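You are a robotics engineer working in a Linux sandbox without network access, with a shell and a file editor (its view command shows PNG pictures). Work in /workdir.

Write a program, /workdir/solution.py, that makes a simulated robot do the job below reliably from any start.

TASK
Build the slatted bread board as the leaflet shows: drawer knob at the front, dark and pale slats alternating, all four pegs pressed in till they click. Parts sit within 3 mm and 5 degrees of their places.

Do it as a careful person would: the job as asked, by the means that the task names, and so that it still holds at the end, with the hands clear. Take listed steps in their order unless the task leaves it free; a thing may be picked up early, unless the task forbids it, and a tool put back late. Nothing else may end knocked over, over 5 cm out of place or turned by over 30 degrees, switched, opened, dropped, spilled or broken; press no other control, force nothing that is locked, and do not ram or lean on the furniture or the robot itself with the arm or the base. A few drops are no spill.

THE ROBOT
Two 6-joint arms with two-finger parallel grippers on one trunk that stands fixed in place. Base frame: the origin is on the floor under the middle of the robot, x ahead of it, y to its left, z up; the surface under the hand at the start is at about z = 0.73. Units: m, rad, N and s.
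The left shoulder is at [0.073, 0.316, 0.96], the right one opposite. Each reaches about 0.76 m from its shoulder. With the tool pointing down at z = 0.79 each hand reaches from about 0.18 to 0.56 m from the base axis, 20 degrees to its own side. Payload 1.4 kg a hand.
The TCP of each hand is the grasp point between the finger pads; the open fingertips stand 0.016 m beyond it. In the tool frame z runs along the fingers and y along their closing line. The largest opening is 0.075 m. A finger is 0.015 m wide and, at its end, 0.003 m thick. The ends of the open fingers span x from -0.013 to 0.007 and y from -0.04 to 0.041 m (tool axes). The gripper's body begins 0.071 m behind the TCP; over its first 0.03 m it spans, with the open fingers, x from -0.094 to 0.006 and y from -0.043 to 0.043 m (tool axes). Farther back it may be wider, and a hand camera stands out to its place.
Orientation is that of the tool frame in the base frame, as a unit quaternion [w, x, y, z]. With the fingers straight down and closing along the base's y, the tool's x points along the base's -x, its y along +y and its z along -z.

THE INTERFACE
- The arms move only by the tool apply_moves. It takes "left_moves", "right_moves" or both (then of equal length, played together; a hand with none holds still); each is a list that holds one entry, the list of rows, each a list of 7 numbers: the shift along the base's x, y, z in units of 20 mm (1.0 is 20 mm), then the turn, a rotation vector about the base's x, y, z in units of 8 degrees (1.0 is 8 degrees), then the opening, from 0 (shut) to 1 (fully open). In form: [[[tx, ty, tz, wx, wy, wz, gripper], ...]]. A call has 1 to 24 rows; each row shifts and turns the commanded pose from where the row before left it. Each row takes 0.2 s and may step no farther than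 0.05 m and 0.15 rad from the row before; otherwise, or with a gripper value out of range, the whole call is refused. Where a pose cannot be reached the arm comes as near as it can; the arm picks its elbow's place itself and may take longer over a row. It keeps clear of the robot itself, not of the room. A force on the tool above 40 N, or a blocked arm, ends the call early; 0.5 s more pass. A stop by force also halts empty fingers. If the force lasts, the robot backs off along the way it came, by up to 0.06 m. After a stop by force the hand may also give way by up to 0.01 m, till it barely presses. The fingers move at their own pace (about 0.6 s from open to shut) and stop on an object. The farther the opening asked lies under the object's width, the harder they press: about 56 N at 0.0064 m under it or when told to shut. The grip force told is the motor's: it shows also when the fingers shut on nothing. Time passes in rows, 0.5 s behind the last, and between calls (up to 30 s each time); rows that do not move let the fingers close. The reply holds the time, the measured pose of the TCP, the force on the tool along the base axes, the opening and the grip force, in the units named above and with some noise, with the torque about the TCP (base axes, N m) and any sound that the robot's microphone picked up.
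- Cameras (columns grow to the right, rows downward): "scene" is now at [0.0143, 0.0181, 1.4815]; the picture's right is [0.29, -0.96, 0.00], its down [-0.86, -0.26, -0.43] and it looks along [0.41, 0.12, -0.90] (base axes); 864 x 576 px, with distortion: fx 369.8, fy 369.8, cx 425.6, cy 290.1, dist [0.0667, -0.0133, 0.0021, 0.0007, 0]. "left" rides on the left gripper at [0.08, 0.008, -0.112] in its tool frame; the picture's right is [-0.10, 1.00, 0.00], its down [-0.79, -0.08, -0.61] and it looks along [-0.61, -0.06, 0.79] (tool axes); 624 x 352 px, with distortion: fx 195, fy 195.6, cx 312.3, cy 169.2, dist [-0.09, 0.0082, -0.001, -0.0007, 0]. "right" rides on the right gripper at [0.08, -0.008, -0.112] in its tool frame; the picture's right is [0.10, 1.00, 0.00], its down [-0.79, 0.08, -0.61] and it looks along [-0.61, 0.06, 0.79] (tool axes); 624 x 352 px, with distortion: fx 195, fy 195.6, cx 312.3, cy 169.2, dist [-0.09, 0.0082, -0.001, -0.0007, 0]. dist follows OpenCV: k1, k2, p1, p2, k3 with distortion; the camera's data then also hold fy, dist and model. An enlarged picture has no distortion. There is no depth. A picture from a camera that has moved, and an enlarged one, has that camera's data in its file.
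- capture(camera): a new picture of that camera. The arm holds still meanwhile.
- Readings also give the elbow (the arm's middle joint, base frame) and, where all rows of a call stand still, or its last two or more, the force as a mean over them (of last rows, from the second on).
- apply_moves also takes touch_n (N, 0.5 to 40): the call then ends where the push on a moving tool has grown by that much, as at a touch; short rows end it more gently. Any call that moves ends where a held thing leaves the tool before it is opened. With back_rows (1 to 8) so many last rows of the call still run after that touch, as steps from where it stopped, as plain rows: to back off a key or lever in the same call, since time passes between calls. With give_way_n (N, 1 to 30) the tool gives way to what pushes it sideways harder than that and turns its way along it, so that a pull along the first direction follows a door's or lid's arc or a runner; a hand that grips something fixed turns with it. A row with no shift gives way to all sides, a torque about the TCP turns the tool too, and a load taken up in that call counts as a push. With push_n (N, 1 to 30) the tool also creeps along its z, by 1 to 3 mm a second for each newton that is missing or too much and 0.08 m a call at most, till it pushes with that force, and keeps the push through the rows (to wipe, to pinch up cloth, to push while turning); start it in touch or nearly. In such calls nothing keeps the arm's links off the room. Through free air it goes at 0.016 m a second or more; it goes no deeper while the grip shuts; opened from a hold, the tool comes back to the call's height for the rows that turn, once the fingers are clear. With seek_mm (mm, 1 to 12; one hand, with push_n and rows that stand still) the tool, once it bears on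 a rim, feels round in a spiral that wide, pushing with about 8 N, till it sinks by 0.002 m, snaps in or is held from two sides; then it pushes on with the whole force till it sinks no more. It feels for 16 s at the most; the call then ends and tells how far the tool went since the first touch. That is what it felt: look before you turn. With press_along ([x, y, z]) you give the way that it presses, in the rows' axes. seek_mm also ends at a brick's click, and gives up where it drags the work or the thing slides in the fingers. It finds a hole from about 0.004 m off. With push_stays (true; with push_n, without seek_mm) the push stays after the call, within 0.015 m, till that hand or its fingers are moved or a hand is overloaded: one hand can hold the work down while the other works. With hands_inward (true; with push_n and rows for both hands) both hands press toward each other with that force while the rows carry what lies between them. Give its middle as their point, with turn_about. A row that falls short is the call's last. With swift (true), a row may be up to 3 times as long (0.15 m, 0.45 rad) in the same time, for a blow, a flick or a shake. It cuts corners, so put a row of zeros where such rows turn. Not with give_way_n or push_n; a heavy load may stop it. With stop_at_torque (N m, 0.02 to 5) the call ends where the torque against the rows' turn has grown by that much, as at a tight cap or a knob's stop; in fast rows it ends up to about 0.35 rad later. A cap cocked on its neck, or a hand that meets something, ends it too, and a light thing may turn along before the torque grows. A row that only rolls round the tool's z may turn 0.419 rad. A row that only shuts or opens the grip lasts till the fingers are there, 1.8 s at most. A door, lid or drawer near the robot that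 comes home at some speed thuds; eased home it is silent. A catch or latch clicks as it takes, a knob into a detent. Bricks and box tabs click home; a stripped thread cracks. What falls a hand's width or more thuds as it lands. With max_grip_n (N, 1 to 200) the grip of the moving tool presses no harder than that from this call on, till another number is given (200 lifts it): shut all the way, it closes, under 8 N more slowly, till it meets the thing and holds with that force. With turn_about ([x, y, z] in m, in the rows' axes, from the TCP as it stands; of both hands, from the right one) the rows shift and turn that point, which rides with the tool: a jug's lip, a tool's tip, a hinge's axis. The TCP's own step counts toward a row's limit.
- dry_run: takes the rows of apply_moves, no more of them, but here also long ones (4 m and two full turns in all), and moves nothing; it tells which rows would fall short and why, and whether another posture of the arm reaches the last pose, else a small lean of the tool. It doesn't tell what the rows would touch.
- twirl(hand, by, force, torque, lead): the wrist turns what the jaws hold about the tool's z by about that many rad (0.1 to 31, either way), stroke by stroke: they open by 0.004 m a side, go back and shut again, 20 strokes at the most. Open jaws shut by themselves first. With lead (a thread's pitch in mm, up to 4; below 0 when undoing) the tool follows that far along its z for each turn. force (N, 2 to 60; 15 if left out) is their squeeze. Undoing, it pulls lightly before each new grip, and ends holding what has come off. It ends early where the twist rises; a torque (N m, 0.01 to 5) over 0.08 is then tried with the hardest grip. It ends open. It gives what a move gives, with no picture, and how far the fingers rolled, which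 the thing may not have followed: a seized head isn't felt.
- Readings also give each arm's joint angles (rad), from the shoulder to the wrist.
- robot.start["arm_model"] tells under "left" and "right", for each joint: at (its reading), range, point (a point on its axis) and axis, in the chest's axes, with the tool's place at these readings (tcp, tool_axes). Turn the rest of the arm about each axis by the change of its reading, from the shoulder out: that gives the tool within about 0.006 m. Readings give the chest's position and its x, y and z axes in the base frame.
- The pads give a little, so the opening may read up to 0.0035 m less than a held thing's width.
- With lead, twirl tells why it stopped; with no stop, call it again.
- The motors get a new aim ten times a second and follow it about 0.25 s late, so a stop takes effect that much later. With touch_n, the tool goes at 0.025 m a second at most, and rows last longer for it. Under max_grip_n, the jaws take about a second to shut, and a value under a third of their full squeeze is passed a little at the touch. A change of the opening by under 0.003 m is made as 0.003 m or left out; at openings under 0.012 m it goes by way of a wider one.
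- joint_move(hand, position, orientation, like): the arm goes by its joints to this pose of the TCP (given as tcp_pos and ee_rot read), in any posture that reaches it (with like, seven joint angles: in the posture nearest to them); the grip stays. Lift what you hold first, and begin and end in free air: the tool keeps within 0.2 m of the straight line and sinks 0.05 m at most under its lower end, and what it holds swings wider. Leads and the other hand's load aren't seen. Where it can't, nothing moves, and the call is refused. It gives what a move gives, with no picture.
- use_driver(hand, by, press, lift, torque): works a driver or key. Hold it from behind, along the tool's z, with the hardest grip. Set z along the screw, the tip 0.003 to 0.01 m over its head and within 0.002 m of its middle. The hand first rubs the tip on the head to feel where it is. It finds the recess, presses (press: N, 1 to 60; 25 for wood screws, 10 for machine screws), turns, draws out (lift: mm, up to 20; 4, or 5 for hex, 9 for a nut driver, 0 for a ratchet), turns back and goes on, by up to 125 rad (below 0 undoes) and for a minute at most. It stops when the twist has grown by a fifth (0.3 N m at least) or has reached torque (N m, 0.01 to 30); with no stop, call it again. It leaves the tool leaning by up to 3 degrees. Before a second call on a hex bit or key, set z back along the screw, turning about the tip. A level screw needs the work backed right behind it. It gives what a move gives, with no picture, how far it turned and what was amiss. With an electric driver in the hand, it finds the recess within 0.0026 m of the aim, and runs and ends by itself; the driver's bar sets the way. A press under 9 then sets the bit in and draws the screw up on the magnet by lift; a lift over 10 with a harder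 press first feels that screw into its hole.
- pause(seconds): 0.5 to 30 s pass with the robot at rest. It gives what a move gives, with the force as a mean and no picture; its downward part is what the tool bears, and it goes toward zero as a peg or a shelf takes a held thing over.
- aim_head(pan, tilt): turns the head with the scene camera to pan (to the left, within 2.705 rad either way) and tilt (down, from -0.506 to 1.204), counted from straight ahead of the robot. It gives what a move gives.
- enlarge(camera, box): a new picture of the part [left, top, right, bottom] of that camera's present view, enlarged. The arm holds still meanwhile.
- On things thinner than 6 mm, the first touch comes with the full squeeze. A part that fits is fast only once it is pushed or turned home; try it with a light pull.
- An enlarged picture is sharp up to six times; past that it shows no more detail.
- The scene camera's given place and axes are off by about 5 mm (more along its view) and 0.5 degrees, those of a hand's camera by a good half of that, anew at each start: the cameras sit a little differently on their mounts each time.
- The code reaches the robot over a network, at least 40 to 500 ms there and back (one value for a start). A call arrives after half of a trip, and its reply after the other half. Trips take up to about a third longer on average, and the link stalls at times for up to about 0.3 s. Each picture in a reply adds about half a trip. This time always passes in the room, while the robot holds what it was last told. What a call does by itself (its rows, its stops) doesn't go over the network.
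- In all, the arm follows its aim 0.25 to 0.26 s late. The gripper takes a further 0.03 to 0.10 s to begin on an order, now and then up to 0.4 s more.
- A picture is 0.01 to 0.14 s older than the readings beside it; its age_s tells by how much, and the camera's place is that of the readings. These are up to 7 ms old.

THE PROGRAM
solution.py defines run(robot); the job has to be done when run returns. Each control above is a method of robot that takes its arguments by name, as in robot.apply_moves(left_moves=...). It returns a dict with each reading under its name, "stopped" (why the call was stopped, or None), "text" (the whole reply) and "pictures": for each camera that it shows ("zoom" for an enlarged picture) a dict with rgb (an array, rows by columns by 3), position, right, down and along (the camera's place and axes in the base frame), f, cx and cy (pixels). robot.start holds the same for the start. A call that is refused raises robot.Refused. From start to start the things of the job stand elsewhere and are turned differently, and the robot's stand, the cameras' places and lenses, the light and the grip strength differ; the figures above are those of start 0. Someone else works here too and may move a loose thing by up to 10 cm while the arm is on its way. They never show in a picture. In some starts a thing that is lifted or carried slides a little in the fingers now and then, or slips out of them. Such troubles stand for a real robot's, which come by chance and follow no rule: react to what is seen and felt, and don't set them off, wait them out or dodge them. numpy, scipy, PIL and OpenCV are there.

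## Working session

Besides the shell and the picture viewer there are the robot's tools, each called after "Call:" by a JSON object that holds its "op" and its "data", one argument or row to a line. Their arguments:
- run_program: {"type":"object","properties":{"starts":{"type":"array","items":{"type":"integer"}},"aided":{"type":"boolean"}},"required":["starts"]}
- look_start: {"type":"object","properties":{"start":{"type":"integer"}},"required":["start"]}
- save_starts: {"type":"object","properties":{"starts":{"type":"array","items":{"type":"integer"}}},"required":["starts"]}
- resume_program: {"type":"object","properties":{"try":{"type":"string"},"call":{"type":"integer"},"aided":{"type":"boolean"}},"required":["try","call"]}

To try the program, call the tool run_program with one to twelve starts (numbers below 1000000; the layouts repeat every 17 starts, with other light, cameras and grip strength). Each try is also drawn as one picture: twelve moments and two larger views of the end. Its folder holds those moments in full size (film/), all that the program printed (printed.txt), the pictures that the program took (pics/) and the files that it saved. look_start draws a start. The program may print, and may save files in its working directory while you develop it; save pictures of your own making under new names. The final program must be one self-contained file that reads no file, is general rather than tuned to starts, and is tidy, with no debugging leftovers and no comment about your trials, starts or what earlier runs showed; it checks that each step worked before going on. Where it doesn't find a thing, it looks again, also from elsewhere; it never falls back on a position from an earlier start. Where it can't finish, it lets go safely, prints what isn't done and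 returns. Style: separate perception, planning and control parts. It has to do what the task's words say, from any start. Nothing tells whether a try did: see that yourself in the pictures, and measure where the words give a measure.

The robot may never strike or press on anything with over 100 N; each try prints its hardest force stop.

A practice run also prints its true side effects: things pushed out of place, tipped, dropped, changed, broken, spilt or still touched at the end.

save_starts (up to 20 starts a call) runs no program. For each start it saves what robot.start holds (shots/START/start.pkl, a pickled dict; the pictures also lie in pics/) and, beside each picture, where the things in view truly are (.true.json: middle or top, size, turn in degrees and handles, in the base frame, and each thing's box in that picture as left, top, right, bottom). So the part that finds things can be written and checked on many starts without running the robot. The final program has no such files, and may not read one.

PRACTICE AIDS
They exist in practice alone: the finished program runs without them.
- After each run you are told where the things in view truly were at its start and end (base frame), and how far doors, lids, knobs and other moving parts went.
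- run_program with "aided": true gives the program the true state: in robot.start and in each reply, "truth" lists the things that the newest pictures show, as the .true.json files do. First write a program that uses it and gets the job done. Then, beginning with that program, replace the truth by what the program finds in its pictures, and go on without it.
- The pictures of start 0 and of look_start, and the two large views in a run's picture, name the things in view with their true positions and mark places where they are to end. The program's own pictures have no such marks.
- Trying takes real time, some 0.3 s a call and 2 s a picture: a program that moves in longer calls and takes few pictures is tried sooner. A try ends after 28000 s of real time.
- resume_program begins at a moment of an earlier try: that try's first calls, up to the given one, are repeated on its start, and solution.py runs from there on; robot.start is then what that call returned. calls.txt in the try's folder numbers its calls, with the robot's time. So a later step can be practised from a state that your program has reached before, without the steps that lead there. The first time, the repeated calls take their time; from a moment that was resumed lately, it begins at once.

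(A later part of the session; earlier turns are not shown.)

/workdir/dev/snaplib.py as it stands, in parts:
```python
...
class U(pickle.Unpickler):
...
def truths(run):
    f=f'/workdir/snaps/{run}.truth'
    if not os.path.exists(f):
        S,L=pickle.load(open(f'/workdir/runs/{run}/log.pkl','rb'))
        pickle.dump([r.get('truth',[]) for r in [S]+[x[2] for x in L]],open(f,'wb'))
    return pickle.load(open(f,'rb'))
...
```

```bash
cd /workdir && cat src/20_fit.py
```

```text
# ---------------------------------------------------------------------------
# Perception: fitting edge models to pictures
# ---------------------------------------------------------------------------

class Frame:
    """A pose that rides on a parent frame, or on the room if it has none."""

    def __init__(self, local, parent=None):
        self.local, self.parent = local.copy(), parent

    @property
    def T(self):
        return self.local if self.parent is None else self.parent.T @ self.local

    def put(self, T):
        self.local = T.copy() if self.parent is None else inverse(self.parent.T) @ T

    def ride_on(self, parent):
        T = self.T
        self.parent = parent
        self.put(T)

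    def chain(self):
        return [self] + (self.parent.chain() if self.parent else [])


PROBE_GRID = np.array(list(itertools.product((0, 0.5, 1), np.linspace(0, 1, 7), (0, 1))))


class Body(Frame):
    """A thing with a shape. Only a trusted body serves to find other things' places."""

    def __init__(self, kind, local, parent=None, shape=None, trusted=True):
        super().__init__(local, parent)
        self.kind, self.trusted, self.misses = kind, trusted, 0
        self.shape = shape or SHAPES[kind]

    @property
    def corners(self):
        return carry(self.T, self.shape.corners)

    @property
    def probes(self):
        """A coarse grid of points through the body."""
        low, high = self.shape.bounds
        return carry(self.T, low + (high - low) * PROBE_GRID)

    @property
    def centre(self):
        return carry(self.T, np.mean(self.shape.bounds, 0))


def camera_pose(picture):
    u, _, vt = np.linalg.svd(np.c_[picture["right"], picture["down"], picture["along"]])
    return pose(picture["position"], u @ vt)


class View:
    """An undistorted picture and the frame of the camera that took it."""

    def __init__(self, picture, frame):
        self.frame, self.rgb = frame, picture["rgb"]
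        self.image = cv2.GaussianBlur(self.rgb.astype(np.float32), (0, 0), 0.7)
        self.f = float(picture["f"])
        self.middle = np.array([picture["cx"], picture["cy"]], float)
        self.size = np.array(self.rgb.shape[1::-1])

    def project(self, points):
        local = carry(inverse(self.frame.T), points)
        depth = local[..., 2]
        return local[..., :2] / np.maximum(depth, 1e-3)[..., None] * self.f + self.middle, depth

    def shows(self, points, margin=3):
        uv, depth = self.project(points)
        return (depth > 0.02) & ((uv > margin) & (uv < self.size - 1 - margin)).all(-1)

    def rays(self, uv):
        """Directions through pixels, scaled to unit depth."""
        return np.c_[(uv - self.middle) / self.f, np.ones(len(uv))] @ self.frame.T[:3, :3].T

    def sample(self, uv):
        uv = uv.astype(np.float32)
        return cv2.remap(self.image, uv[..., 0], uv[..., 1], cv2.INTER_LINEAR,
                         borderMode=cv2.BORDER_REPLICATE)


def cast(origin, rays, bodies):
    """Depth, shaded colour and body number (-1: table) that each ray meets first."""
    depth = np.where(rays[:, 2] < -1e-3, (TABLE_Z - origin[2]) / np.minimum(rays[:, 2], -1e-3), 9.0)
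    colour = np.tile(np.array(COLOURS["table"], float), (len(rays), 1))
    owner = np.full(len(rays), -1)
    for number, body in enumerate(bodies):
        T = body.T
        start, local = (origin - T[:3, 3]) @ T[:3, :3], rays @ T[:3, :3]
        reciprocal = 1 / np.where(np.abs(local) < 1e-9, 1e-9, local)

        def through(low, high, among):
            a, b = (low - start) * reciprocal[among], (high - start) * reciprocal[among]
            enter, leave = np.minimum(a, b).max(1), np.maximum(a, b).min(1)
            return among[(enter <= leave) & (leave > 0) & (enter < depth[among])]

        near = through(*body.shape.bounds, np.arange(len(rays)))
        for planes, albedo, low, high in body.shape.solids if len(near) else ():
            some = through(low, high, near)
            if not len(some):
                continue
            slope = local[some] @ planes[:, :3].T
            slope[np.abs(slope) < 1e-9] = 1e-9
            t = -(planes[:, :3] @ start + planes[:, 3]) / slope
            entries = np.where(slope < 0, t, -np.inf)
            enter, leave = entries.max(1), np.where(slope > 0, t, np.inf).min(1)
            hit = (enter <= leave) & (enter > 0) & (enter < depth[some])
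            rise = planes[entries.argmax(1)[hit], :3] @ T[2, :3]
            some = some[hit]
            depth[some], owner[some] = enter[hit], number
            colour[some] = albedo * (0.62 + 0.38 * rise)[:, None]
    return depth, colour, owner


def outline_points(view, body, gap):
    """Points about gap pixels apart on all edges of a body, with tangents, in its frame."""
    shape, to_camera = body.shape, inverse(view.frame.T) @ body.T
    eye = inverse(to_camera)[:3, 3]
    lines = list(shape.lines)
    for foot, top, radius in shape.tubes:
        axis = unit(top - foot)
        toward = (eye - foot) - axis * ((eye - foot) @ axis)
        sine = radius / max(np.linalg.norm(toward), 1e-6)
        for side in (-1, 1) if sine < 0.9 else ():
            out = unit(toward) * sine + side * np.sqrt(1 - sine ** 2) * np.cross(axis, unit(toward))
            lines.append((foot + out * radius, top + out * radius))
    points, tangents = [], []
    if lines:
        ends = np.array(lines)
        seen = carry(to_camera, ends)
        scale = view.f / np.maximum(seen[..., 2].mean(1), 0.08)
        along = ends[:, 1] - ends[:, 0]
        counts = np.clip(np.linalg.norm(along, axis=1) * scale / gap, 1, 60).astype(int)
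        line = np.repeat(np.arange(len(lines)), counts)
        part = (np.concatenate([np.arange(n) for n in counts]) + 0.5) / counts[line]
        points.append(ends[line, 0] + part[:, None] * along[line])
        tangents.append(unit(along)[line])
    for centre, across, radius in shape.rings:
        size = radius * view.f / max(carry(to_camera, centre)[2], 0.05)
        if size > 2.5:
            count = int(np.clip(9 * size / gap, 8, 28))
            a = np.arange(count) * 2 * np.pi / count
            points.append(centre + radius * np.c_[np.cos(a), np.sin(a)] @ across.T)
            tangents.append(np.c_[-np.sin(a), np.cos(a)] @ across.T)
    if not points:
        return np.zeros((0, 3)), np.zeros((0, 3))
    return np.vstack(points), np.vstack(tangents)


CONTRAST = np.array([[0.33, 0.34, 0.33], [1.1, 0.0, -1.1], [-0.8, 1.6, -0.8]])
RECESS_SHADE = 0.3


class Edges:
    """The model edges that a view should show, and how strong an edge the
    picture has at each distance up to reach pixels from them."""

    def __init__(self, view, bodies, measured, reach, gap):
        self.view, self.reach, self.bodies = view, reach, bodies
        local, heading, world, ahead, owner = [], [], [], [], []
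        for body in measured:
            points, tangents = outline_points(view, body, gap)
            local.append(points)
            heading.append(tangents)
            world.append(carry(body.T, points))
            ahead.append(carry(body.T, points + 1e-4 * tangents))
            owner.append(np.full(len(points), bodies.index(body)))
        local, heading, world, ahead, owner = map(np.concatenate, (local, heading, world, ahead, owner))
        uv, depth = view.project(world)
        along = view.project(ahead)[0] - uv
        steep = np.linalg.norm(along, axis=1) < 0.25e-4 * view.f / np.maximum(depth, 1e-3)
        keep = view.shows(world) & ~steep
        local, heading, owner, uv, depth = (x[keep] for x in (local, heading, owner, uv, depth))
        normal = unit(along[keep]) @ np.array([[0.0, 1.0], [-1.0, 0.0]])

        sides = np.vstack([uv + k * normal for k in (-2.2, -0.5, 0.5, 2.2)])
        met, colour, met_owner = cast(view.frame.T[:3, 3], view.rays(sides), bodies)
        met, met_owner = met.reshape(4, -1), met_owner.reshape(4, -1)
        shade = np.log(colour + 12).reshape(4, -1, 3) @ CONTRAST.T
        built = np.array([b.kind != "mat" for b in bodies] + [False])[met_owner]
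        shade[..., 0] -= RECESS_SHADE * (built & (met > depth + 5 * MM))
        step, wide_step = shade[2] - shade[1], shade[3] - shade[0]
        slack = 0.7 * MM + 3 * depth / view.f
        on_it = ((met_owner[1:3] == owner) & (np.abs(met[1:3] - depth) < 3 * slack)).any(0)
        hiding = np.array([b.kind == "robot" for b in bodies] + [False])[met_owner].any(0)
        keep = (on_it & (met[1:3].min(0) > depth - 3 * slack) & ~hiding
                & (np.linalg.norm(step, axis=1) > 0.1)
                & (np.linalg.norm(wide_step - step, axis=1) < 0.6 * np.linalg.norm(step, axis=1)))
        self.local, self.heading, self.owner = local[keep], heading[keep], owner[keep]
        self.uv, self.normal, self.depth = uv[keep], normal[keep], depth[keep]
        self.noise = np.hypot(0.5, 0.2 * MM * view.f / self.depth)
        self.strength = self._profiles(step[keep])

    def _profiles(self, step):
        if not len(step):
            return np.zeros((0, 2 * self.reach + 1))
        distances = np.arange(-self.reach - 3, self.reach + 4)
        rgb = self.view.sample(self.uv[:, None] + distances[:, None] * self.normal[:, None])
        change = np.gradient(rgb, axis=1) / (gaussian_filter1d(rgb, 4, axis=1) + 12) @ CONTRAST.T
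        wanted = unit(step * (0.7, 1, 1))
        agreeing = np.einsum("ntc,nc->nt", change, wanted)
        purity = agreeing / (np.linalg.norm(change, axis=2) + 1e-6)
        size = np.minimum(np.linalg.norm(step, axis=1), 0.8)[:, None]
        strength = np.maximum(agreeing, 0) * np.clip(purity / 0.6, 0, 1) / (0.2 * size)
        return strength[:, 3:-3]

    def peaks(self, count=4):
        """Distances and weights of the strongest edges across each model point."""
        s = self.strength
        before, here, after = s[:, :-2], s[:, 1:-1], s[:, 2:]
        height = np.where((here > before) & (here >= after) & (here > 0.15), here, 0)
        best = np.argsort(-height, axis=1)[:, :count]
        before, here, after, height = (np.take_along_axis(x, best, 1)
                                       for x in (before, here, after, height))
        fine = 0.5 * (after - before) / np.maximum(2 * here - before - after, 1e-6)
        return best + 1 - self.reach + np.clip(fine, -0.5, 0.5), np.tanh(1.5 * height)

    def linearise(self, frames):
        """How far the points have moved across their edges, and the derivative by the frames."""
        poses = np.array([b.T for b in self.bodies])[self.owner]
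        world = np.einsum("nij,nj->ni", poses[:, :3, :3], self.local) + poses[:, :3, 3]
        uv, depth = self.view.project(world)
        moved = ((uv - self.uv) * self.normal).sum(1)
        slope = np.c_[self.normal * self.view.f, -((uv - self.view.middle) * self.normal).sum(1)]
        slope = (slope / np.maximum(depth, 0.02)[:, None]) @ self.view.frame.T[:3, :3].T
        jacobian = np.zeros((len(world), 6 * len(frames)))
        for k, frame in enumerate(frames):
            sign = np.array([frame in b.chain() for b in self.bodies], float)[self.owner]
            sign -= frame in self.view.frame.chain()
            some = np.flatnonzero(sign)
            T, pull = frame.T, slope[some] * sign[some, None]
            jacobian[some, 6 * k:6 * k + 3] = pull @ T[:3, :3]
            jacobian[some, 6 * k + 3:6 * k + 6] = np.cross(world[some] - T[:3, 3], pull) @ T[:3, :3]
        return moved, jacobian


class Fit:
    """Moves the free frames till the bodies' edges lie on those of the pictures.

    free maps each frame to the spread of its present pose, which is its prior.
    """

    def __init__(self, views, bodies, free, measured=None):
        self.views, self.bodies, self.frames = views, list(bodies), list(free)
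        self.measured = list(measured or [b for b in bodies if b.trusted])
        self.priors = [f.local.copy() for f in self.frames]
        self.sigma = np.concatenate([free[f] for f in self.frames] or [[]])
        self.covariance = np.diag(self.sigma ** 2)
        self.edges = []

    def measure(self, reach, gap):
        """reach is the search distance in metres at the depth of the measured bodies."""
        self.edges = []
        for view in self.views:
            shown = [b for b in self.measured if view.shows(b.probes).any()]
            if shown:
                depth = max(np.median([view.project(b.centre)[1] for b in shown]), 0.1)
                pixels = int(np.clip(reach * view.f / depth, 5, 70))
                self.edges.append(Edges(view, self.bodies, shown, pixels, gap))

    def apply(self, change):
        for frame, six in zip(self.frames, change.reshape(-1, 6)):
            frame.local = frame.local @ nudge(six)

    def strayed(self):
        return np.concatenate([offset(p, f.local) for p, f in zip(self.priors, self.frames)])

    def undo(self):
        for frame, prior in zip(self.frames, self.priors):
            frame.local = prior.copy()

    def search(self, reach, tries=1500):
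        """Tries poses drawn from the priors, narrowing down on the best."""
        self.measure(reach, 16)
        random = np.random.default_rng(0)
        jacobians = [e.linearise(self.frames)[1].astype(np.float32) for e in self.edges]
        start = self.strayed()
        draws = random.normal(size=(tries, len(self.sigma))) * self.sigma - start
        draws[0] = 0
        for blur in (0.12, 0.07, 0.04, 0.02):
            score = -0.5 * (((draws + start) / self.sigma) ** 2).sum(1)
            for e, jacobian in zip(self.edges, jacobians):
                width = max(blur * e.reach, 1.0)
                soft = gaussian_filter1d(np.tanh(1.5 * e.strength), width, axis=1, mode="constant")
                soft = np.pad(np.tanh(soft * (0.6 + 0.8 * width)), ((0, 0), (1, 1)))
                at = np.rint(jacobian @ draws.T.astype(np.float32)).astype(int) + e.reach + 1
                score += np.take_along_axis(soft, np.clip(at, 0, 2 * e.reach + 2), 1).sum(0)
            best = draws[np.argsort(-score)[:tries // 40]]
            parents = best[random.integers(len(best), size=(3, tries))]
            draws = (parents[0] + 0.5 * (parents[1] - parents[2])
                     + random.normal(size=draws.shape) * self.sigma * blur)
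            draws[:len(best)] = best
        self.apply(best[0])
        return self

    def refine(self, *reaches):
        for reach in reaches:
            self.measure(reach, 7 if reach < 2 * MM else 12)
            peaks = [e.peaks() for e in self.edges]
            for narrowing in (0.6, 0.45, 0.3, 0.2, 0.12, 0.08):
                normal = np.diag(self.sigma ** -2.0)
                pull = -self.strayed() / self.sigma ** 2
                for e, (distance, weight) in zip(self.edges, peaks):
                    moved, jacobian = e.linearise(self.frames)
                    width = np.maximum(narrowing * e.reach, 1.6 * e.noise)[:, None]
                    miss = distance - moved[:, None]
                    like = weight * np.exp(-0.5 * (miss / width) ** 2)
                    total = like.sum(1)
                    miss = (like * miss).sum(1) / np.maximum(total, 1e-9)
                    weighted = jacobian.T * (total / (total + 0.25) / (2.5 * e.noise) ** 2)
                    normal += weighted @ jacobian
                    pull += weighted @ miss
                self.covariance = np.linalg.inv(normal)
                self.apply(self.covariance @ pull)
        return self

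    def support(self, chosen=lambda edges: edges.owner >= 0):
        """The share of the visible edge points that the pictures bear out, and their count."""
        good = count = 0
        for e in self.edges:
            distance, weight = e.peaks()
            miss = np.abs(distance - e.linearise([])[0][:, None])
            found = ((miss < 2.2 * e.noise[:, None]) & (weight > 0.3)).any(1)[chosen(e)]
            good, count = good + found.sum(), count + len(found)
        return good / max(count, 1), count

    def quality(self, part):
        """The support for one part; a bar's ends have to be right as well as its sides."""
        share, count = self.support()
        if part.kind not in ("base", "peg"):
            axis = 0 if part.kind == "drawer" else 1
            end = part.shape.bounds[1][axis] - 20 * MM
            ends, seen = self.support(
                lambda e: (np.abs(e.local[:, axis]) > end) & (np.abs(e.heading[:, axis]) < 0.7))
            share = min(share, ends + 0.15) if seen > 2 else share
        return share if count >= 10 else 0.0
```

```bash
cd /workdir/dev && cat t86.py && cat snaplib.py && ls ../tries 2>/dev/null | tail -30; ls /workdir; cat tail.py
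```

```text
# pecks: model against truth, in the base frame
from snaplib import *
def tb(s,k,name,near):
    B=true_base(s.run,k); T=truths(s.run)
    R=rotation(UP*s.yaw)
    c=[((np.array(t['centre'])-np.r_[B['centre'][:2],0.73])@R*1e3,t) for t in T[k] if t['name']==name]
    return min(c,key=lambda x:np.linalg.norm(x[0][:2]-near),default=(None,None))
def true_yaw(run,k,guess):
    """base yaw from all seated parts"""
    num=den=0
    for j in range(max(k-30,0),k):
        B=true_base(run,j); R=rotation(UP*guess)
        for t in truths(run)[j]:
            p=(np.array(t['centre'])-B['centre'])@R*1e3
            if t['name']=='notched rail' and abs(abs(p[0])-88)<4: num+=p[1]*p[0]; den+=p[0]**2
            if t['name']=='back rail' and abs(p[1]-102)<4: num-=0.5*p[0]*p[1]; den+=0.5*p[1]**2
    y=guess+num/max(den,1); return (y+guess)/2
if __name__=='__main__':
  for run in sys.argv[1:]:
    notes=open(f'/workdir/runs/{run}/notes.txt').read().split('\n'); ks=[int(l.split()[0]) for l in notes if ' peck ' in l]
    for s in snaps(run,'find_load',ks):
        hand,views,doubt=s.args; peg=hand.load; base=s.table.base; s.yaw=true_yaw(run,s.k,yaw_of(base.T))
        s.eyes.find_load(hand,views,doubt); P=inverse(base.T)@peg.T; c=carry(P,(0,0,0.031))*1e3
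        keeper=s.table.nearest('keeper',peg.centre); hs=[carry(keeper.local,(0,e*0.098,0))*1e3 for e in(1,-1)]; h=min(hs,key=lambda x:np.linalg.norm(x-c))
        nom=np.sign(c[:2])*(88,98); p,t=tb(s,s.k,'locking peg',nom)
        kg=min([int(l.split()[0]) for l in notes if ' gate ' in l and int(l.split()[0])>s.k]+[s.k+9]); p2,t2=tb(s,kg,'locking peg',nom)
        if p is None or np.linalg.norm(p[:2]-nom)>20: continue
        ray=unit(peg.T[:3,3]-hand.camera.T[:3,3])@base.T[:3,:3]
        print(run[-2:],s.k,'%+d%+d'%tuple(np.sign(nom)),'ray',(ray[:2]*10).round(),'hole',(h[:2]-nom).round(1),'model',np.r_[c[:2]-nom,c[2]-79].round(1),'t%.0f'%np.degrees(np.arccos(P[2,2])),'| true',np.r_[p[:2]-nom,p[2]-79].round(1),'t%d'%t['tilt'],'| dip',np.r_[p2[:2]-nom,p2[2]-79].round(1),'t%d'%t2['tilt'])
from lib import *
import lib,copy,functools
Shape.__deepcopy__=lambda s,memo:s
class Old:
    def __new__(cls,*a): o=object.__new__(cls); o.t=a; return o
class U(pickle.Unpickler):
    def find_class(s,m,n):
        if m=='lib': return lib.__dict__.get(n,Old)
        return super().find_class(m,n)
def lit(v):
    if isinstance(v,(list,tuple)): return [lit(x) for x in v]
    if isinstance(v,View) and v.image is None: v.image=cv2.GaussianBlur(v.rgb.astype(np.float32),(0,0),0.7)
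    return v
class Snap: pass
def snaps(run,tag=None,calls=None):
    for k,name,d in U(open(f'/workdir/snaps/{run}.pkl','rb')).load():
        if (tag and name not in tag.split()) or (calls and k not in calls): continue
        s=Snap(); s.__dict__.update(d); s.k,s.tag,s.run=k,name,run
        for v in [s.view,*s.args,*s.tiles]: lit(v)
        for b in s.table.bodies:
            if b.kind in SHAPES: b.shape=SHAPES[b.kind]
        s.eyes=Eyes(None,s.hands,s.table); s.eyes.tiles,s.eyes.scene=s.tiles,s.scene
        s.planner=Planner(s.hands,s.table); s.skills=Skills(s.hands,s.table,s.eyes,s.planner)
        yield s
def snap(run,tag,k): return next(snaps(run,tag,[k]))
def say(*w): print('  ',*[np.round(x,2) if isinstance(x,(float,np.ndarray,tuple)) else x for x in w])
def label(im,t): cv2.putText(im,t,(5,18),0,0.5,(0,0,0),3); cv2.putText(im,t,(5,18),0,0.5,(0,255,255),1); return im
R10=['010_start%d'%s for s in (1,3,6,7,8,9,11,14,15,16)]
R11=['011_start%d'%s for s in (17,18,19,21,22,23,25,29,30,31,33)]
NAME={v:k for k,v in KIND.items()}
@functools.lru_cache(2)
def truths(run):
    f=f'/workdir/snaps/{run}.truth'
    if not os.path.exists(f):
        S,L=pickle.load(open(f'/workdir/runs/{run}/log.pkl','rb'))
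        pickle.dump([r.get('truth',[]) for r in [S]+[x[2] for x in L]],open(f,'wb'))
    return pickle.load(open(f,'rb'))
def true_base(run,k):
    T=truths(run)
    for j in sorted(range(len(T)),key=lambda j:(j>k)*1000+abs(j-k)):
        for t in T[j]:
            if 'base' in t['name']: return t
def true_centre(s,part):
    """true centre of the like thing nearest to part, in the model's room frame (anchored on the base)"""
    B=true_base(s.run,s.k); b=s.table.base.T
    yaw=yaw_of(b); dy=(B['yaw']*DEG-yaw+np.pi/2)%np.pi-np.pi/2
    dy=0 if abs(dy)<1.2*DEG else dy
    M=flat_pose(*b[:2,3],TABLE_Z,-dy)@inverse(flat_pose(*B['centre'][:2],TABLE_Z,0))
    c=[(carry(M,t['centre']),t) for t in truths(s.run)[s.k] if t['name']==NAME[part.kind]]
    return min(c,key=lambda x:np.linalg.norm(x[0]-part.centre),default=(None,None))
def error(s,part):
    c,t=true_centre(s,part)
    if c is None: return None
    R=part.T[:3,:3] if part.kind!='peg' else np.eye(3)
    return np.r_[(part.centre-c)@R/MM,np.degrees(np.arccos(np.clip(part.T[2,2],-1,1)))-t['tilt']]
bak
build.sh
dev
pics
runs
shots
snaps
solution.py
src
start0
tmp


# ======================= development only =======================
import pickle, time, traceback
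np.set_printoptions(precision=1, suppress=True, linewidth=200)
LIMIT = 5400; _T0 = time.time(); _LOG = []; _NOTES = open("notes.txt", "w"); _CLOCK = [0.0]


def note(*words):
    text = " ".join("%.2f" % w if isinstance(w, float) else str(np.array(w).ravel()) if isinstance(w, (np.ndarray, list, tuple)) else str(w) for w in words)
    _NOTES.write("%d %.0f %s\n" % (len(_LOG), _CLOCK[0], text)); _NOTES.flush()


class Recorder:
    def __init__(self, robot):
        self.robot, self.start, self.Refused = robot, robot.start, robot.Refused

    def __getattr__(self, name):
        def call(**kw):
            if time.time() - _T0 > LIMIT: raise RuntimeError('dev time limit')
            reply = getattr(self.robot, name)(**kw)
            _LOG.append((name, kw, reply)); _CLOCK[0] = reply.get("time_s", _CLOCK[0])
            if reply.get("stopped"): note("STOP", reply["stopped"][:90])
            if reply.get("heard"): note("SOUND", reply["heard"])
            if "out of reach" in reply["text"]: note("REACH")
            return reply
        return call


def run(robot):
    rec = Recorder(robot); t0 = time.time(); job = None
    try:
        job = Job(rec)
        DEV(job)
    except Exception:
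        note(traceback.format_exc()); print(traceback.format_exc()[-200:])
    finally:
        pickle.dump((robot.start, _LOG), open("log.pkl", "wb"))
        print("done", len(job.done), "clicked", len(job.clicked), "real %.0f" % (time.time() - t0))


def DEV(job):
    if not job.work(): job.give_up()

PATIENCE = 4
```

```bash
cd /workdir/dev && ls ../snaps | tr '\n' ' '; for r in 013_start55 013_start59 013_start52 013_start56; do python t86.py $r 2>/dev/null; done; df -h /workdir | tail -1
```

```text
008_start0.head 008_start0.truth 010_start1.head 010_start1.pkl 010_start1.truth 010_start11.pkl 010_start14.pkl 010_start15.pkl 010_start16.head 010_start16.pkl 010_start16.truth 010_start3.pkl 010_start6.pkl 010_start7.pkl 010_start8.head 010_start8.pkl 010_start8.truth 010_start9.pkl 012_start34.pkl 012_start34.truth 012_start35.pkl 012_start35.truth 012_start36.pkl 012_start36.truth 012_start37.pkl 012_start37.truth 012_start38.pkl 012_start38.truth 012_start39.pkl 012_start39.truth 012_start41.pkl 012_start41.truth 012_start43.pkl 012_start43.truth 012_start44.pkl 012_start44.truth 012_start45.pkl 012_start45.truth 012_start47.pkl 012_start47.truth 012_start50.pkl 012_start50.truth 013_start51.pkl 013_start52.pkl 013_start52.truth 013_start54.pkl 013_start55.pkl 013_start55.truth 013_start56.pkl 013_start57.pkl 013_start59.pkl 013_start59.truth 013_start60.pkl 013_start63.pkl 013_start64.pkl 013_start64.truth 013_start65.pkl 013_start65.truth 013_start66.pkl 55 563 +1+1 ray [3. 5.] hole [ 0.1 -0.3] model [1.2 1.8 3.1] t4 | true [-2.3  0.5  3. ] t1 | dip [-2.3  1.5  0. ] t2
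55 571 +1+1 ray [3. 5.] hole [-0.3 -0.1] model [0.3 1.4 2.5] t4 | true [-3.3  0.5  1. ] t3 | dip [-2.2  2.5  0. ] t4
55 580 +1+1 ray [3. 5.] hole [-0.6  0.7] model [0.9 3.8 3.3] t5 | true [-2.2  3.5  0. ] t5 | dip [ 0.8  6.5 -1. ] t10
55 589 +1+1 ray [3. 5.] hole [2.1 0.8] model [ 4.7  5.4 -0. ] t5 | true [ 1.8  4.5 -6. ] t11 | dip [ 1.8  4.5 -7. ] t12
55 598 +1+1 ray [3. 4.] hole [2.9 1.4] model [2.4 2.  0.6] t5 | true [ 1.8  4.5 -7. ] t13 | dip [-226.8 -142.6    2. ] t53
59 526 +1+1 ray [4. 6.] hole [-3.  -0.7] model [-1.9 -0.   3.4] tnan | true [-3.6  0.4  3. ] t0 | dip [-0.6  0.4 -6. ] t1
59 559 -1+1 ray [0. 6.] hole [-0.7 -2.5] model [0.1 0.1 2.9] tnan | true [ 0.5 -2.3  3. ] t0 | dip [2.5 0.7 0. ] t1
59 567 -1+1 ray [0. 6.] hole [ 0.7 -0.1] model [1.5 3.1 2.4] t2 | true [2.5 0.7 2. ] t1 | dip [2.5 1.7 0. ] t4
59 575 -1+1 ray [0. 5.] hole [1.  0.1] model [1.7 2.9 3.4] tnan | true [2.5 2.7 0. ] t4 | dip [3.4 3.7 0. ] t6
59 584 -1+1 ray [0. 5.] hole [1.5 0.3] model [2.1 2.1 4.7] tnan | true [3.4 3.7 0. ] t6 | dip [ 2.3  9.7 -1. ] t18
52 475 +1+1 ray [5. 5.] hole [-1.9 -0.6] model [-1.4 -0.1  3.1] tnan | true [-3.4 -1.   3. ] t0 | dip [-1.4 -1.1 -8. ] t0
52 502 -1+1 ray [-3.  5.] hole [ 2.2 -1.5] model [1.5 0.3 2.6] tnan | true [ 0.4 -1.8  4. ] t0 | dip [-0.5  0.3  0. ] t1
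52 511 -1+1 ray [-3.  5.] hole [1.  1.5] model [0.2 1.7 1.6] tnan | true [-0.5  0.3  2. ] t1 | dip [-1.6 -1.7 -6. ] t0
56 462 +1+1 ray [6. 6.] hole [ 0.6 -2.3] model [ 1.8 -1.   2.5] tnan | true [ 0.5 -2.8  3. ] t1 | dip [ 0.6 -0.8 -7. ] t0
56 490 -1+1 ray [4. 4.] hole [-0.5 -1.7] model [ 0.4 -0.1  3.2] tnan | true [ 0.2 -1.9  4. ] t0 | dip [ 1.3 -0.   0. ] t0
56 497 -1+1 ray [4. 4.] hole [0.5 0.6] model [ 1.4  2.2 -0.6] t1 | true [ 1.3 -0.   0. ] t1 | dip [  0.3   0.1 -10. ] t1
/dev/vda        252G   19G   63G  23% /
```

```bash
cd /workdir/dev && cat t61.py pics.py; sed -n '/^54[0-9] /,/^600 /p' ../runs/013_start55/notes.txt | cut -c1-170 | head -60
```

```text
from snaplib import *
ims=[]
for a in sys.argv[3:]:
    run,k,*tag=a.split(':'); s=next(snaps(run if '_' in run else sys.argv[1]+'_start'+run,tag[0] if tag else None,[int(k)]))
    hand=next(h for h in s.hands if s.view.frame is h.camera)
    ims.append(label(wire(s.view,s.table.bodies+hand.bodies,float(sys.argv[2])),a))
cv2.imwrite('../tmp/a.png',grid(ims,2))
# usage: pics.py run out ncols scale call1 call2 ... (nearest picture at or before that call count)
import sys,pickle,cv2,numpy as np
run,out,nc,sc=sys.argv[1],sys.argv[2],int(sys.argv[3]),float(sys.argv[4])
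start,L=pickle.load(open(f'/workdir/runs/{run}/log.pkl','rb'))
ims=[]
want=[]
for a in sys.argv[5:]:
    if '-' in a: x,y=map(int,a.split('-')); want+=[k for k in range(x,min(y,len(L))+1) if L[k-1][2].get('pictures')]
    else:
        k=int(a)
        while not L[k-1][2].get('pictures'): k-=1
        want.append(k)
for k in want:
    p=list(L[k-1][2]['pictures'].values())[0]
    im=cv2.resize(p['rgb'][:,:,::-1],None,fx=sc,fy=sc,interpolation=cv2.INTER_AREA if sc<1 else cv2.INTER_CUBIC)
    cv2.putText(im,str(k),(5,20),0,0.7,(0,255,255),2); ims.append(im)
h=max(i.shape[0] for i in ims); w=max(i.shape[1] for i in ims)
ims=[np.pad(i,((0,h-i.shape[0]),(0,w-i.shape[1]),(0,0))) for i in ims]
while len(ims)%nc: ims.append(np.zeros_like(ims[0]))
cv2.imwrite(out,np.vstack([np.hstack(ims[i:i+nc]) for i in range(0,len(ims),nc)]))
541 908 seen peg 0.85 0.84 [0.8 0.1 0.  0.  0.  0. ]
543 910 seen peg 0.87 0.87 [-0.5 -0.4  0.   0.  -0.   0. ]
545 914 shut 14.40 [ 0.6  0.6  0.6 -0.  -0.2  0.1]
547 916 held 0.75 [28] [ 0.2 -0.3 -0.3 -0.4 -0.3 -0. ]
549 920 seen base 0.90 0.90 [ 0.1  0.7 -0.   0.   0.   0. ]
550 920 second [   0.8 1267. ] [ 0.3 -0.7 -0.3]
550 920 seen keeper 0.95 0.95 [-0.6 -0.1  0.   0.  -0.  -0.1]
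550 920 held 0.93 [29 13] [ 0.  -0.1 -0.5 -0.1 -0.8 -0. ]
554 924 second [   0.8 1241. ] [ 0.3 -0.7 -0.3]
554 924 seen keeper 0.96 0.96 [-0.5 -0.  -0.  -0.  -0.   0. ]
554 924 held 0.87 [61 10] [ 0.4  0.2  0.1 -0.1  0.1 -0. ]
557 928 aimed [0.5 0.4 0. ]
558 932 felt [-0.3 -0.8 19.9]
559 932 gate 23.20 [ 1.3 -0.7 20.1]
563 935 second [   0.9 1330. ] [ 0.2 -0.8  0. ]
563 935 seen keeper 0.93 0.93 [-0.5 -0.7 -0.  -0.  -0.   0.5]
563 935 held 0.88 [51 24] [ 1.  -0.1 -0.8  0.1 -2.   0. ]
563 935 peck [0. 0. 0.] hole [ 0.1 -0.3] peg [-2.9  1.7] 2.50 ray [ 5.2 -3.4]
567 942 felt [-0.1  1.  18.7]
568 942 gate 15.00 [ 1.2 -0.5 19.9]
571 944 second [   0.8 1329. ] [ 0.2 -0.8 -0.1]
571 944 seen keeper 0.92 0.92 [ 0.1  0.2 -0.  -0.  -0.   0.3]
571 944 held 0.76 [45 25] [ 1.4  0.1 -0.6  0.  -2.   0. ]
571 944 peck [0. 0. 0.] hole [-0.3 -0.1] peg [-2.5  1.1] 2.50 ray [ 5.1 -3.2]
575 950 felt [-0.1 -0.3 19.8]
576 950 gate 15.00 [ 1.9 -0.5 21.7]
580 953 second [   0.8 1336. ] [ 0.2 -0.7 -0.2]
580 953 seen keeper 0.92 0.92 [-0.1  0.9 -0.  -0.  -0.   0.1]
580 953 held 0.76 [41 26] [ 1.4  0.2 -1.1 -0.  -2.3 -0. ]
580 953 peck [1.6 0.  0. ] hole [-0.6  0.7] peg [-4.2  2.1] 2.50 ray [ 4.9 -3.2]
584 960 felt [ 3.8 -3.5 19.3]
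585 960 gate 15.00 [ 7.2 -4.3 21.8]
589 963 second [   0.8 1293. ] [ 0.2 -0.8  0. ]
589 963 seen keeper 0.90 0.91 [ 3.7 -0.   0.  -0.  -0.   0.6]
589 963 held 0.68 [37 28] [ 1.9  0.2  1.2 -0.  -1.  -0. ]
589 963 slid? 0.69 [33 26] [ 2.1  0.   1.   0.3 -1.3  0.1]
589 963 peck [-1.6  0.   0. ] hole [2.1 0.8] peg [-5.4  3.2] 2.50 ray [ 4.7 -3.1]
593 970 felt [ 0.4 -1.2 17.4]
594 970 gate 15.00 [ 1.  -2.8 18.8]
598 973 second [   0.8 1250. ] [ 0.3 -0.8  0. ]
598 973 seen keeper 0.54 0.59 [ 3.8  0.7  0.  -0.   0.   1.7]
598 973 held 0.45 [35 32] [ 0.9  0.1  0.  -0.2 -2.5 -0. ]
598 973 slid? 0.55 [39 34] [ 1.3  0.1  4.8 -0.3 -6.  -0.4]
598 973 peck [0.  1.6 0. ] hole [2.9 1.4] peg [-1.7  0.4] 1.69 ray [ 4.4 -2.9]
599 976 SETBACK something holds the left hand back
601 979 REACH
603 983 look? 0.09 372 [2.2 0.8 4.9 0.  0.  0.8]
603 983 look? 0.13 373 [-0.6  0.  14.1 -0.7 -0.2  1.4]
603 983 look? 0.12 363 [ 5.5  1.5 -8.3 -1.9 -1.4  4.3]
603 983 SETBACK the left camera doesn't show what it should
608 990 second [   0.6 1643. ] [-3.  -2.2  1.3]
608 990 seen holder 1.00 1.00 [ 0.5 -0.1  0.   0.   0.   0. ]
608 990 held 0.10 [28 39] [-0.1 -0.1 -0.  -0.1  0.   0.1]
608 990 slid? 0.17 [30 41] [-0.3  0.3 -8.6 -0.   4.  -1.4]
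608 990 SETBACK the peg has shifted in the fingers
612 996 look? 0.52 334 [-0.  -0.7  0.3 -0.2 -0.3 -0.1]
612 996 look? 0.50 336 [ 0.3 -1.   1.  -0.4 -0.8 -0.2]
612 996 look? 0.51 334 [ 0.4 -1.1  1.3 -0.4 -0.9 -0.2]
613 996 second [   0.7 1624. ] [-3.1 -2.3  1. ]
613 996 seen holder 1.00 1.00 [-0.1 -0.4  0.   0.   0.   0. ]
```

```bash
cd /workdir/dev && python pics.py 013_start55 ../tmp/a.png 2 1.4 553 559 562 568 && python -c "
import cv2; print(cv2.imread('../tmp/a.png').shape)"
```

```text
(980, 1748, 3)
```

View /workdir/tmp/a.png

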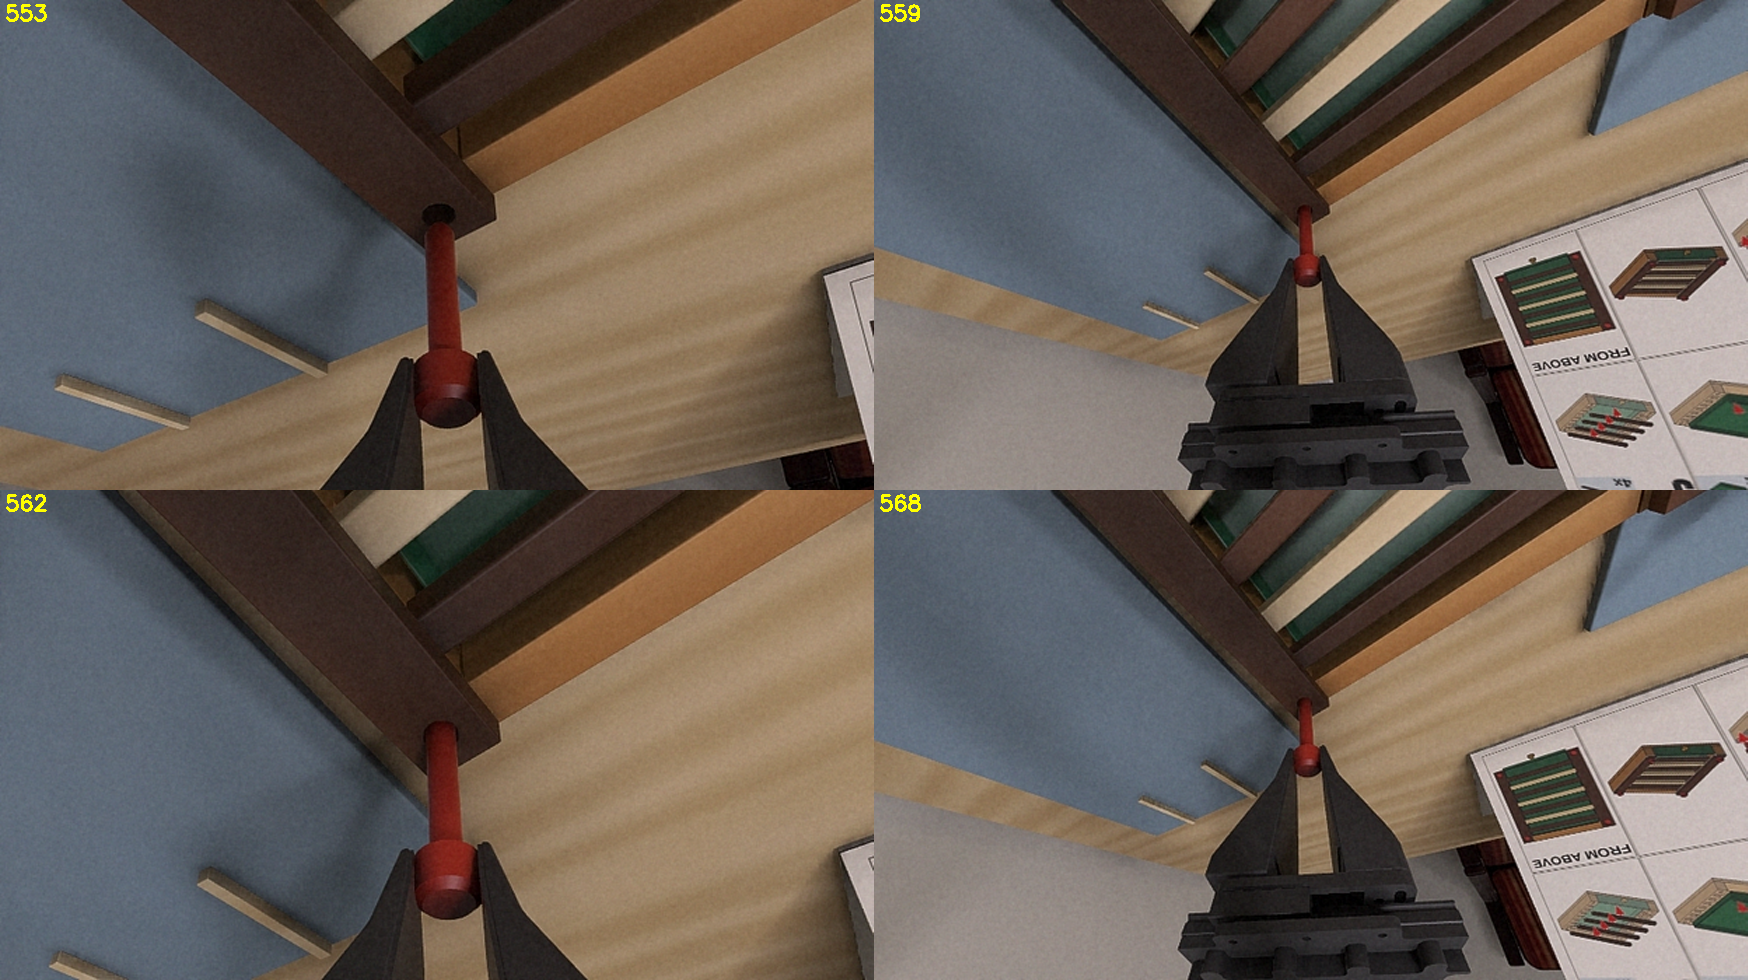

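```bash
cd /workdir/dev && cat snap.py | head -60; ls -la ../snaps/013_start55.pkl; cat ../src/25_find.py | grep -n "def leeway" -A16
```

```text
# snapshots of the whole job just before chosen methods of a logged run (replayed with the run's own code)
import os,sys,pickle,copy,types
os.environ.setdefault('OMP_NUM_THREADS','1'); os.environ.setdefault('OPENBLAS_NUM_THREADS','1')
run=sys.argv[1]
src=open(f'/workdir/runs/{run}/solution.py').read()
body,tail=src.split('# ======================= development only')
lib=types.ModuleType('lib'); sys.modules['lib']=lib
exec(compile(body,'run','exec'),lib.__dict__)
for line in tail.split('\n'):
    if line.startswith(('PATIENCE','del STEPS')): exec(line,lib.__dict__)
class Stop(BaseException): pass
class Replay:
    Refused=KeyError
    def __init__(s): s.start,s.L=pickle.load(open(f'/workdir/runs/{run}/log.pkl','rb')); s.k=0
    def __getattr__(s,name):
        if name.startswith('__'): raise AttributeError(name)
        def call(**kw):
            if s.k>=len(s.L): raise Stop()
            n,_,r=s.L[s.k]; s.k+=1
            if n!=name: print('diverged at',s.k,n,name); raise Stop()
            return r
        return call
    def __deepcopy__(s,memo): return None
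lib.Shape.__deepcopy__=lambda s,memo:s
def view_copy(s,memo):
    v=lib.View.__new__(lib.View); v.__dict__.update(s.__dict__); v.frame=copy.deepcopy(s.frame,memo); v.image=None; return v
lib.View.__deepcopy__=view_copy
def hand_copy(s,memo):
    v=lib.Hand.__new__(lib.Hand); memo[id(s)]=v
    for k,x in s.__dict__.items(): v.__dict__[k]=x if k=='lens' else None if k in('robot','reply') else copy.deepcopy(x,memo)
    return v
lib.Hand.__deepcopy__=hand_copy
r=Replay(); job=lib.Job(r); out=[]
def hook(cls,name):
    f=getattr(cls,name)
    def g(self,*a,**k):
        e=job.eyes
        out.append((r.k,name,copy.deepcopy(dict(table=job.table,hands=job.hands,tiles=e.tiles,scene=e.scene,done=job.done,checked=job.checked,args=a,kw=k,view=getattr(job,'last',None)))))
        return f(self,*a,**k)
    setattr(cls,name,g)
pic=lib.Hand.picture
def picture(s,*a,**k): job.last=pic(s,*a,**k); return job.last
lib.Hand.picture=picture
for cls,names in ((lib.Eyes,'find_part find_load find_depth survey follow_board mind_neighbours'),(lib.Planner,'goal_for move_for route'),(lib.Skills,'way_in pass_gate is_below grip let_go')):
    for n in names.split():
        if hasattr(cls,n): hook(cls,n)
try:
    if not job.work(): job.give_up()
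except Stop: pass
pickle.dump(out,open(f'/workdir/snaps/{run}.pkl','wb')); print(run,len(out),r.k,len(r.L))
-rw-r--r-- 1 agent agent 224631160 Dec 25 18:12 ../snaps/013_start55.pkl
132:def leeway(body, shift, angle):
133-    """The spread of a body's pose if it may only slide and turn on what it rests on."""
134-    if body.kind == "peg" and abs(body.T[2, 2]) < 0.5:
135-        return spread((shift, 0.2, shift), (0.3, 3 * angle, 0.01))
136-    if body.kind in ROUND:
137-        angle = 0.01
138-    upward = np.abs(body.T[2, :3]) > 0.7
139-    return spread(np.where(upward, 0.05, shift), np.where(upward, angle, 0.02))
140-
141-
142-def footprint_has(body, xy, margin=0.0):
143-    low, high = body.shape.bounds
144-    local = (np.asarray(xy)[..., :2] - body.T[:2, 3]) @ body.T[:2, :2]
145-    return ((local > low[:2] - margin) & (local < high[:2] + margin)).all(-1)
146-
147-
148-def ground_z(bodies, xy):
```

```bash
cd /workdir/dev && cat > x1.py <<'E'
# extracts the snapshots round pecks into small files
import sys,pickle
from snaplib import *
run=sys.argv[1]
notes=open(f'/workdir/runs/{run}/notes.txt').read().split('\n'); ks=[int(l.split()[0]) for l in notes if ' peck ' in l]
L=U(open(f'/workdir/snaps/{run}.pkl','rb')).load()
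keep=[]
for k,name,d in L:
    if name in('find_load','find_part','is_below') and any(kk-14<=k<=kk+6 for kk in ks):
        d['tiles']=[]; keep.append((k,name,d))
truths(run)
import lib
sys.modules['lib']=lib
pickle.dump(keep,open(f'/workdir/snaps/pk_{run}.pkl','wb')); print(run,len(ks),len(keep))
E
for r in ../snaps/01[23]_start*.pkl; do r=$(basename $r .pkl); python x1.py $r 2>&1 | tail -1; done; du -sh ../snaps/pk_* | tail -3
```

```text
012_start34 0 0
012_start35 4 47
012_start36 4 46
012_start37 6 53
012_start38 5 48
012_start39 4 46
012_start41 4 48
012_start43 5 53
012_start44 4 46
012_start45 5 52
012_start47 0 0
012_start50 5 58
013_start51 0 0
013_start52 5 43
013_start54 0 0
013_start55 5 20
013_start56 5 41
013_start57 5 42
013_start59 5 28
013_start60 7 49
013_start63 0 0
013_start64 4 39
013_start65 4 40
013_start66 5 40
29M	../snaps/pk_013_start64.pkl
29M	../snaps/pk_013_start65.pkl
30M	../snaps/pk_013_start66.pkl
```

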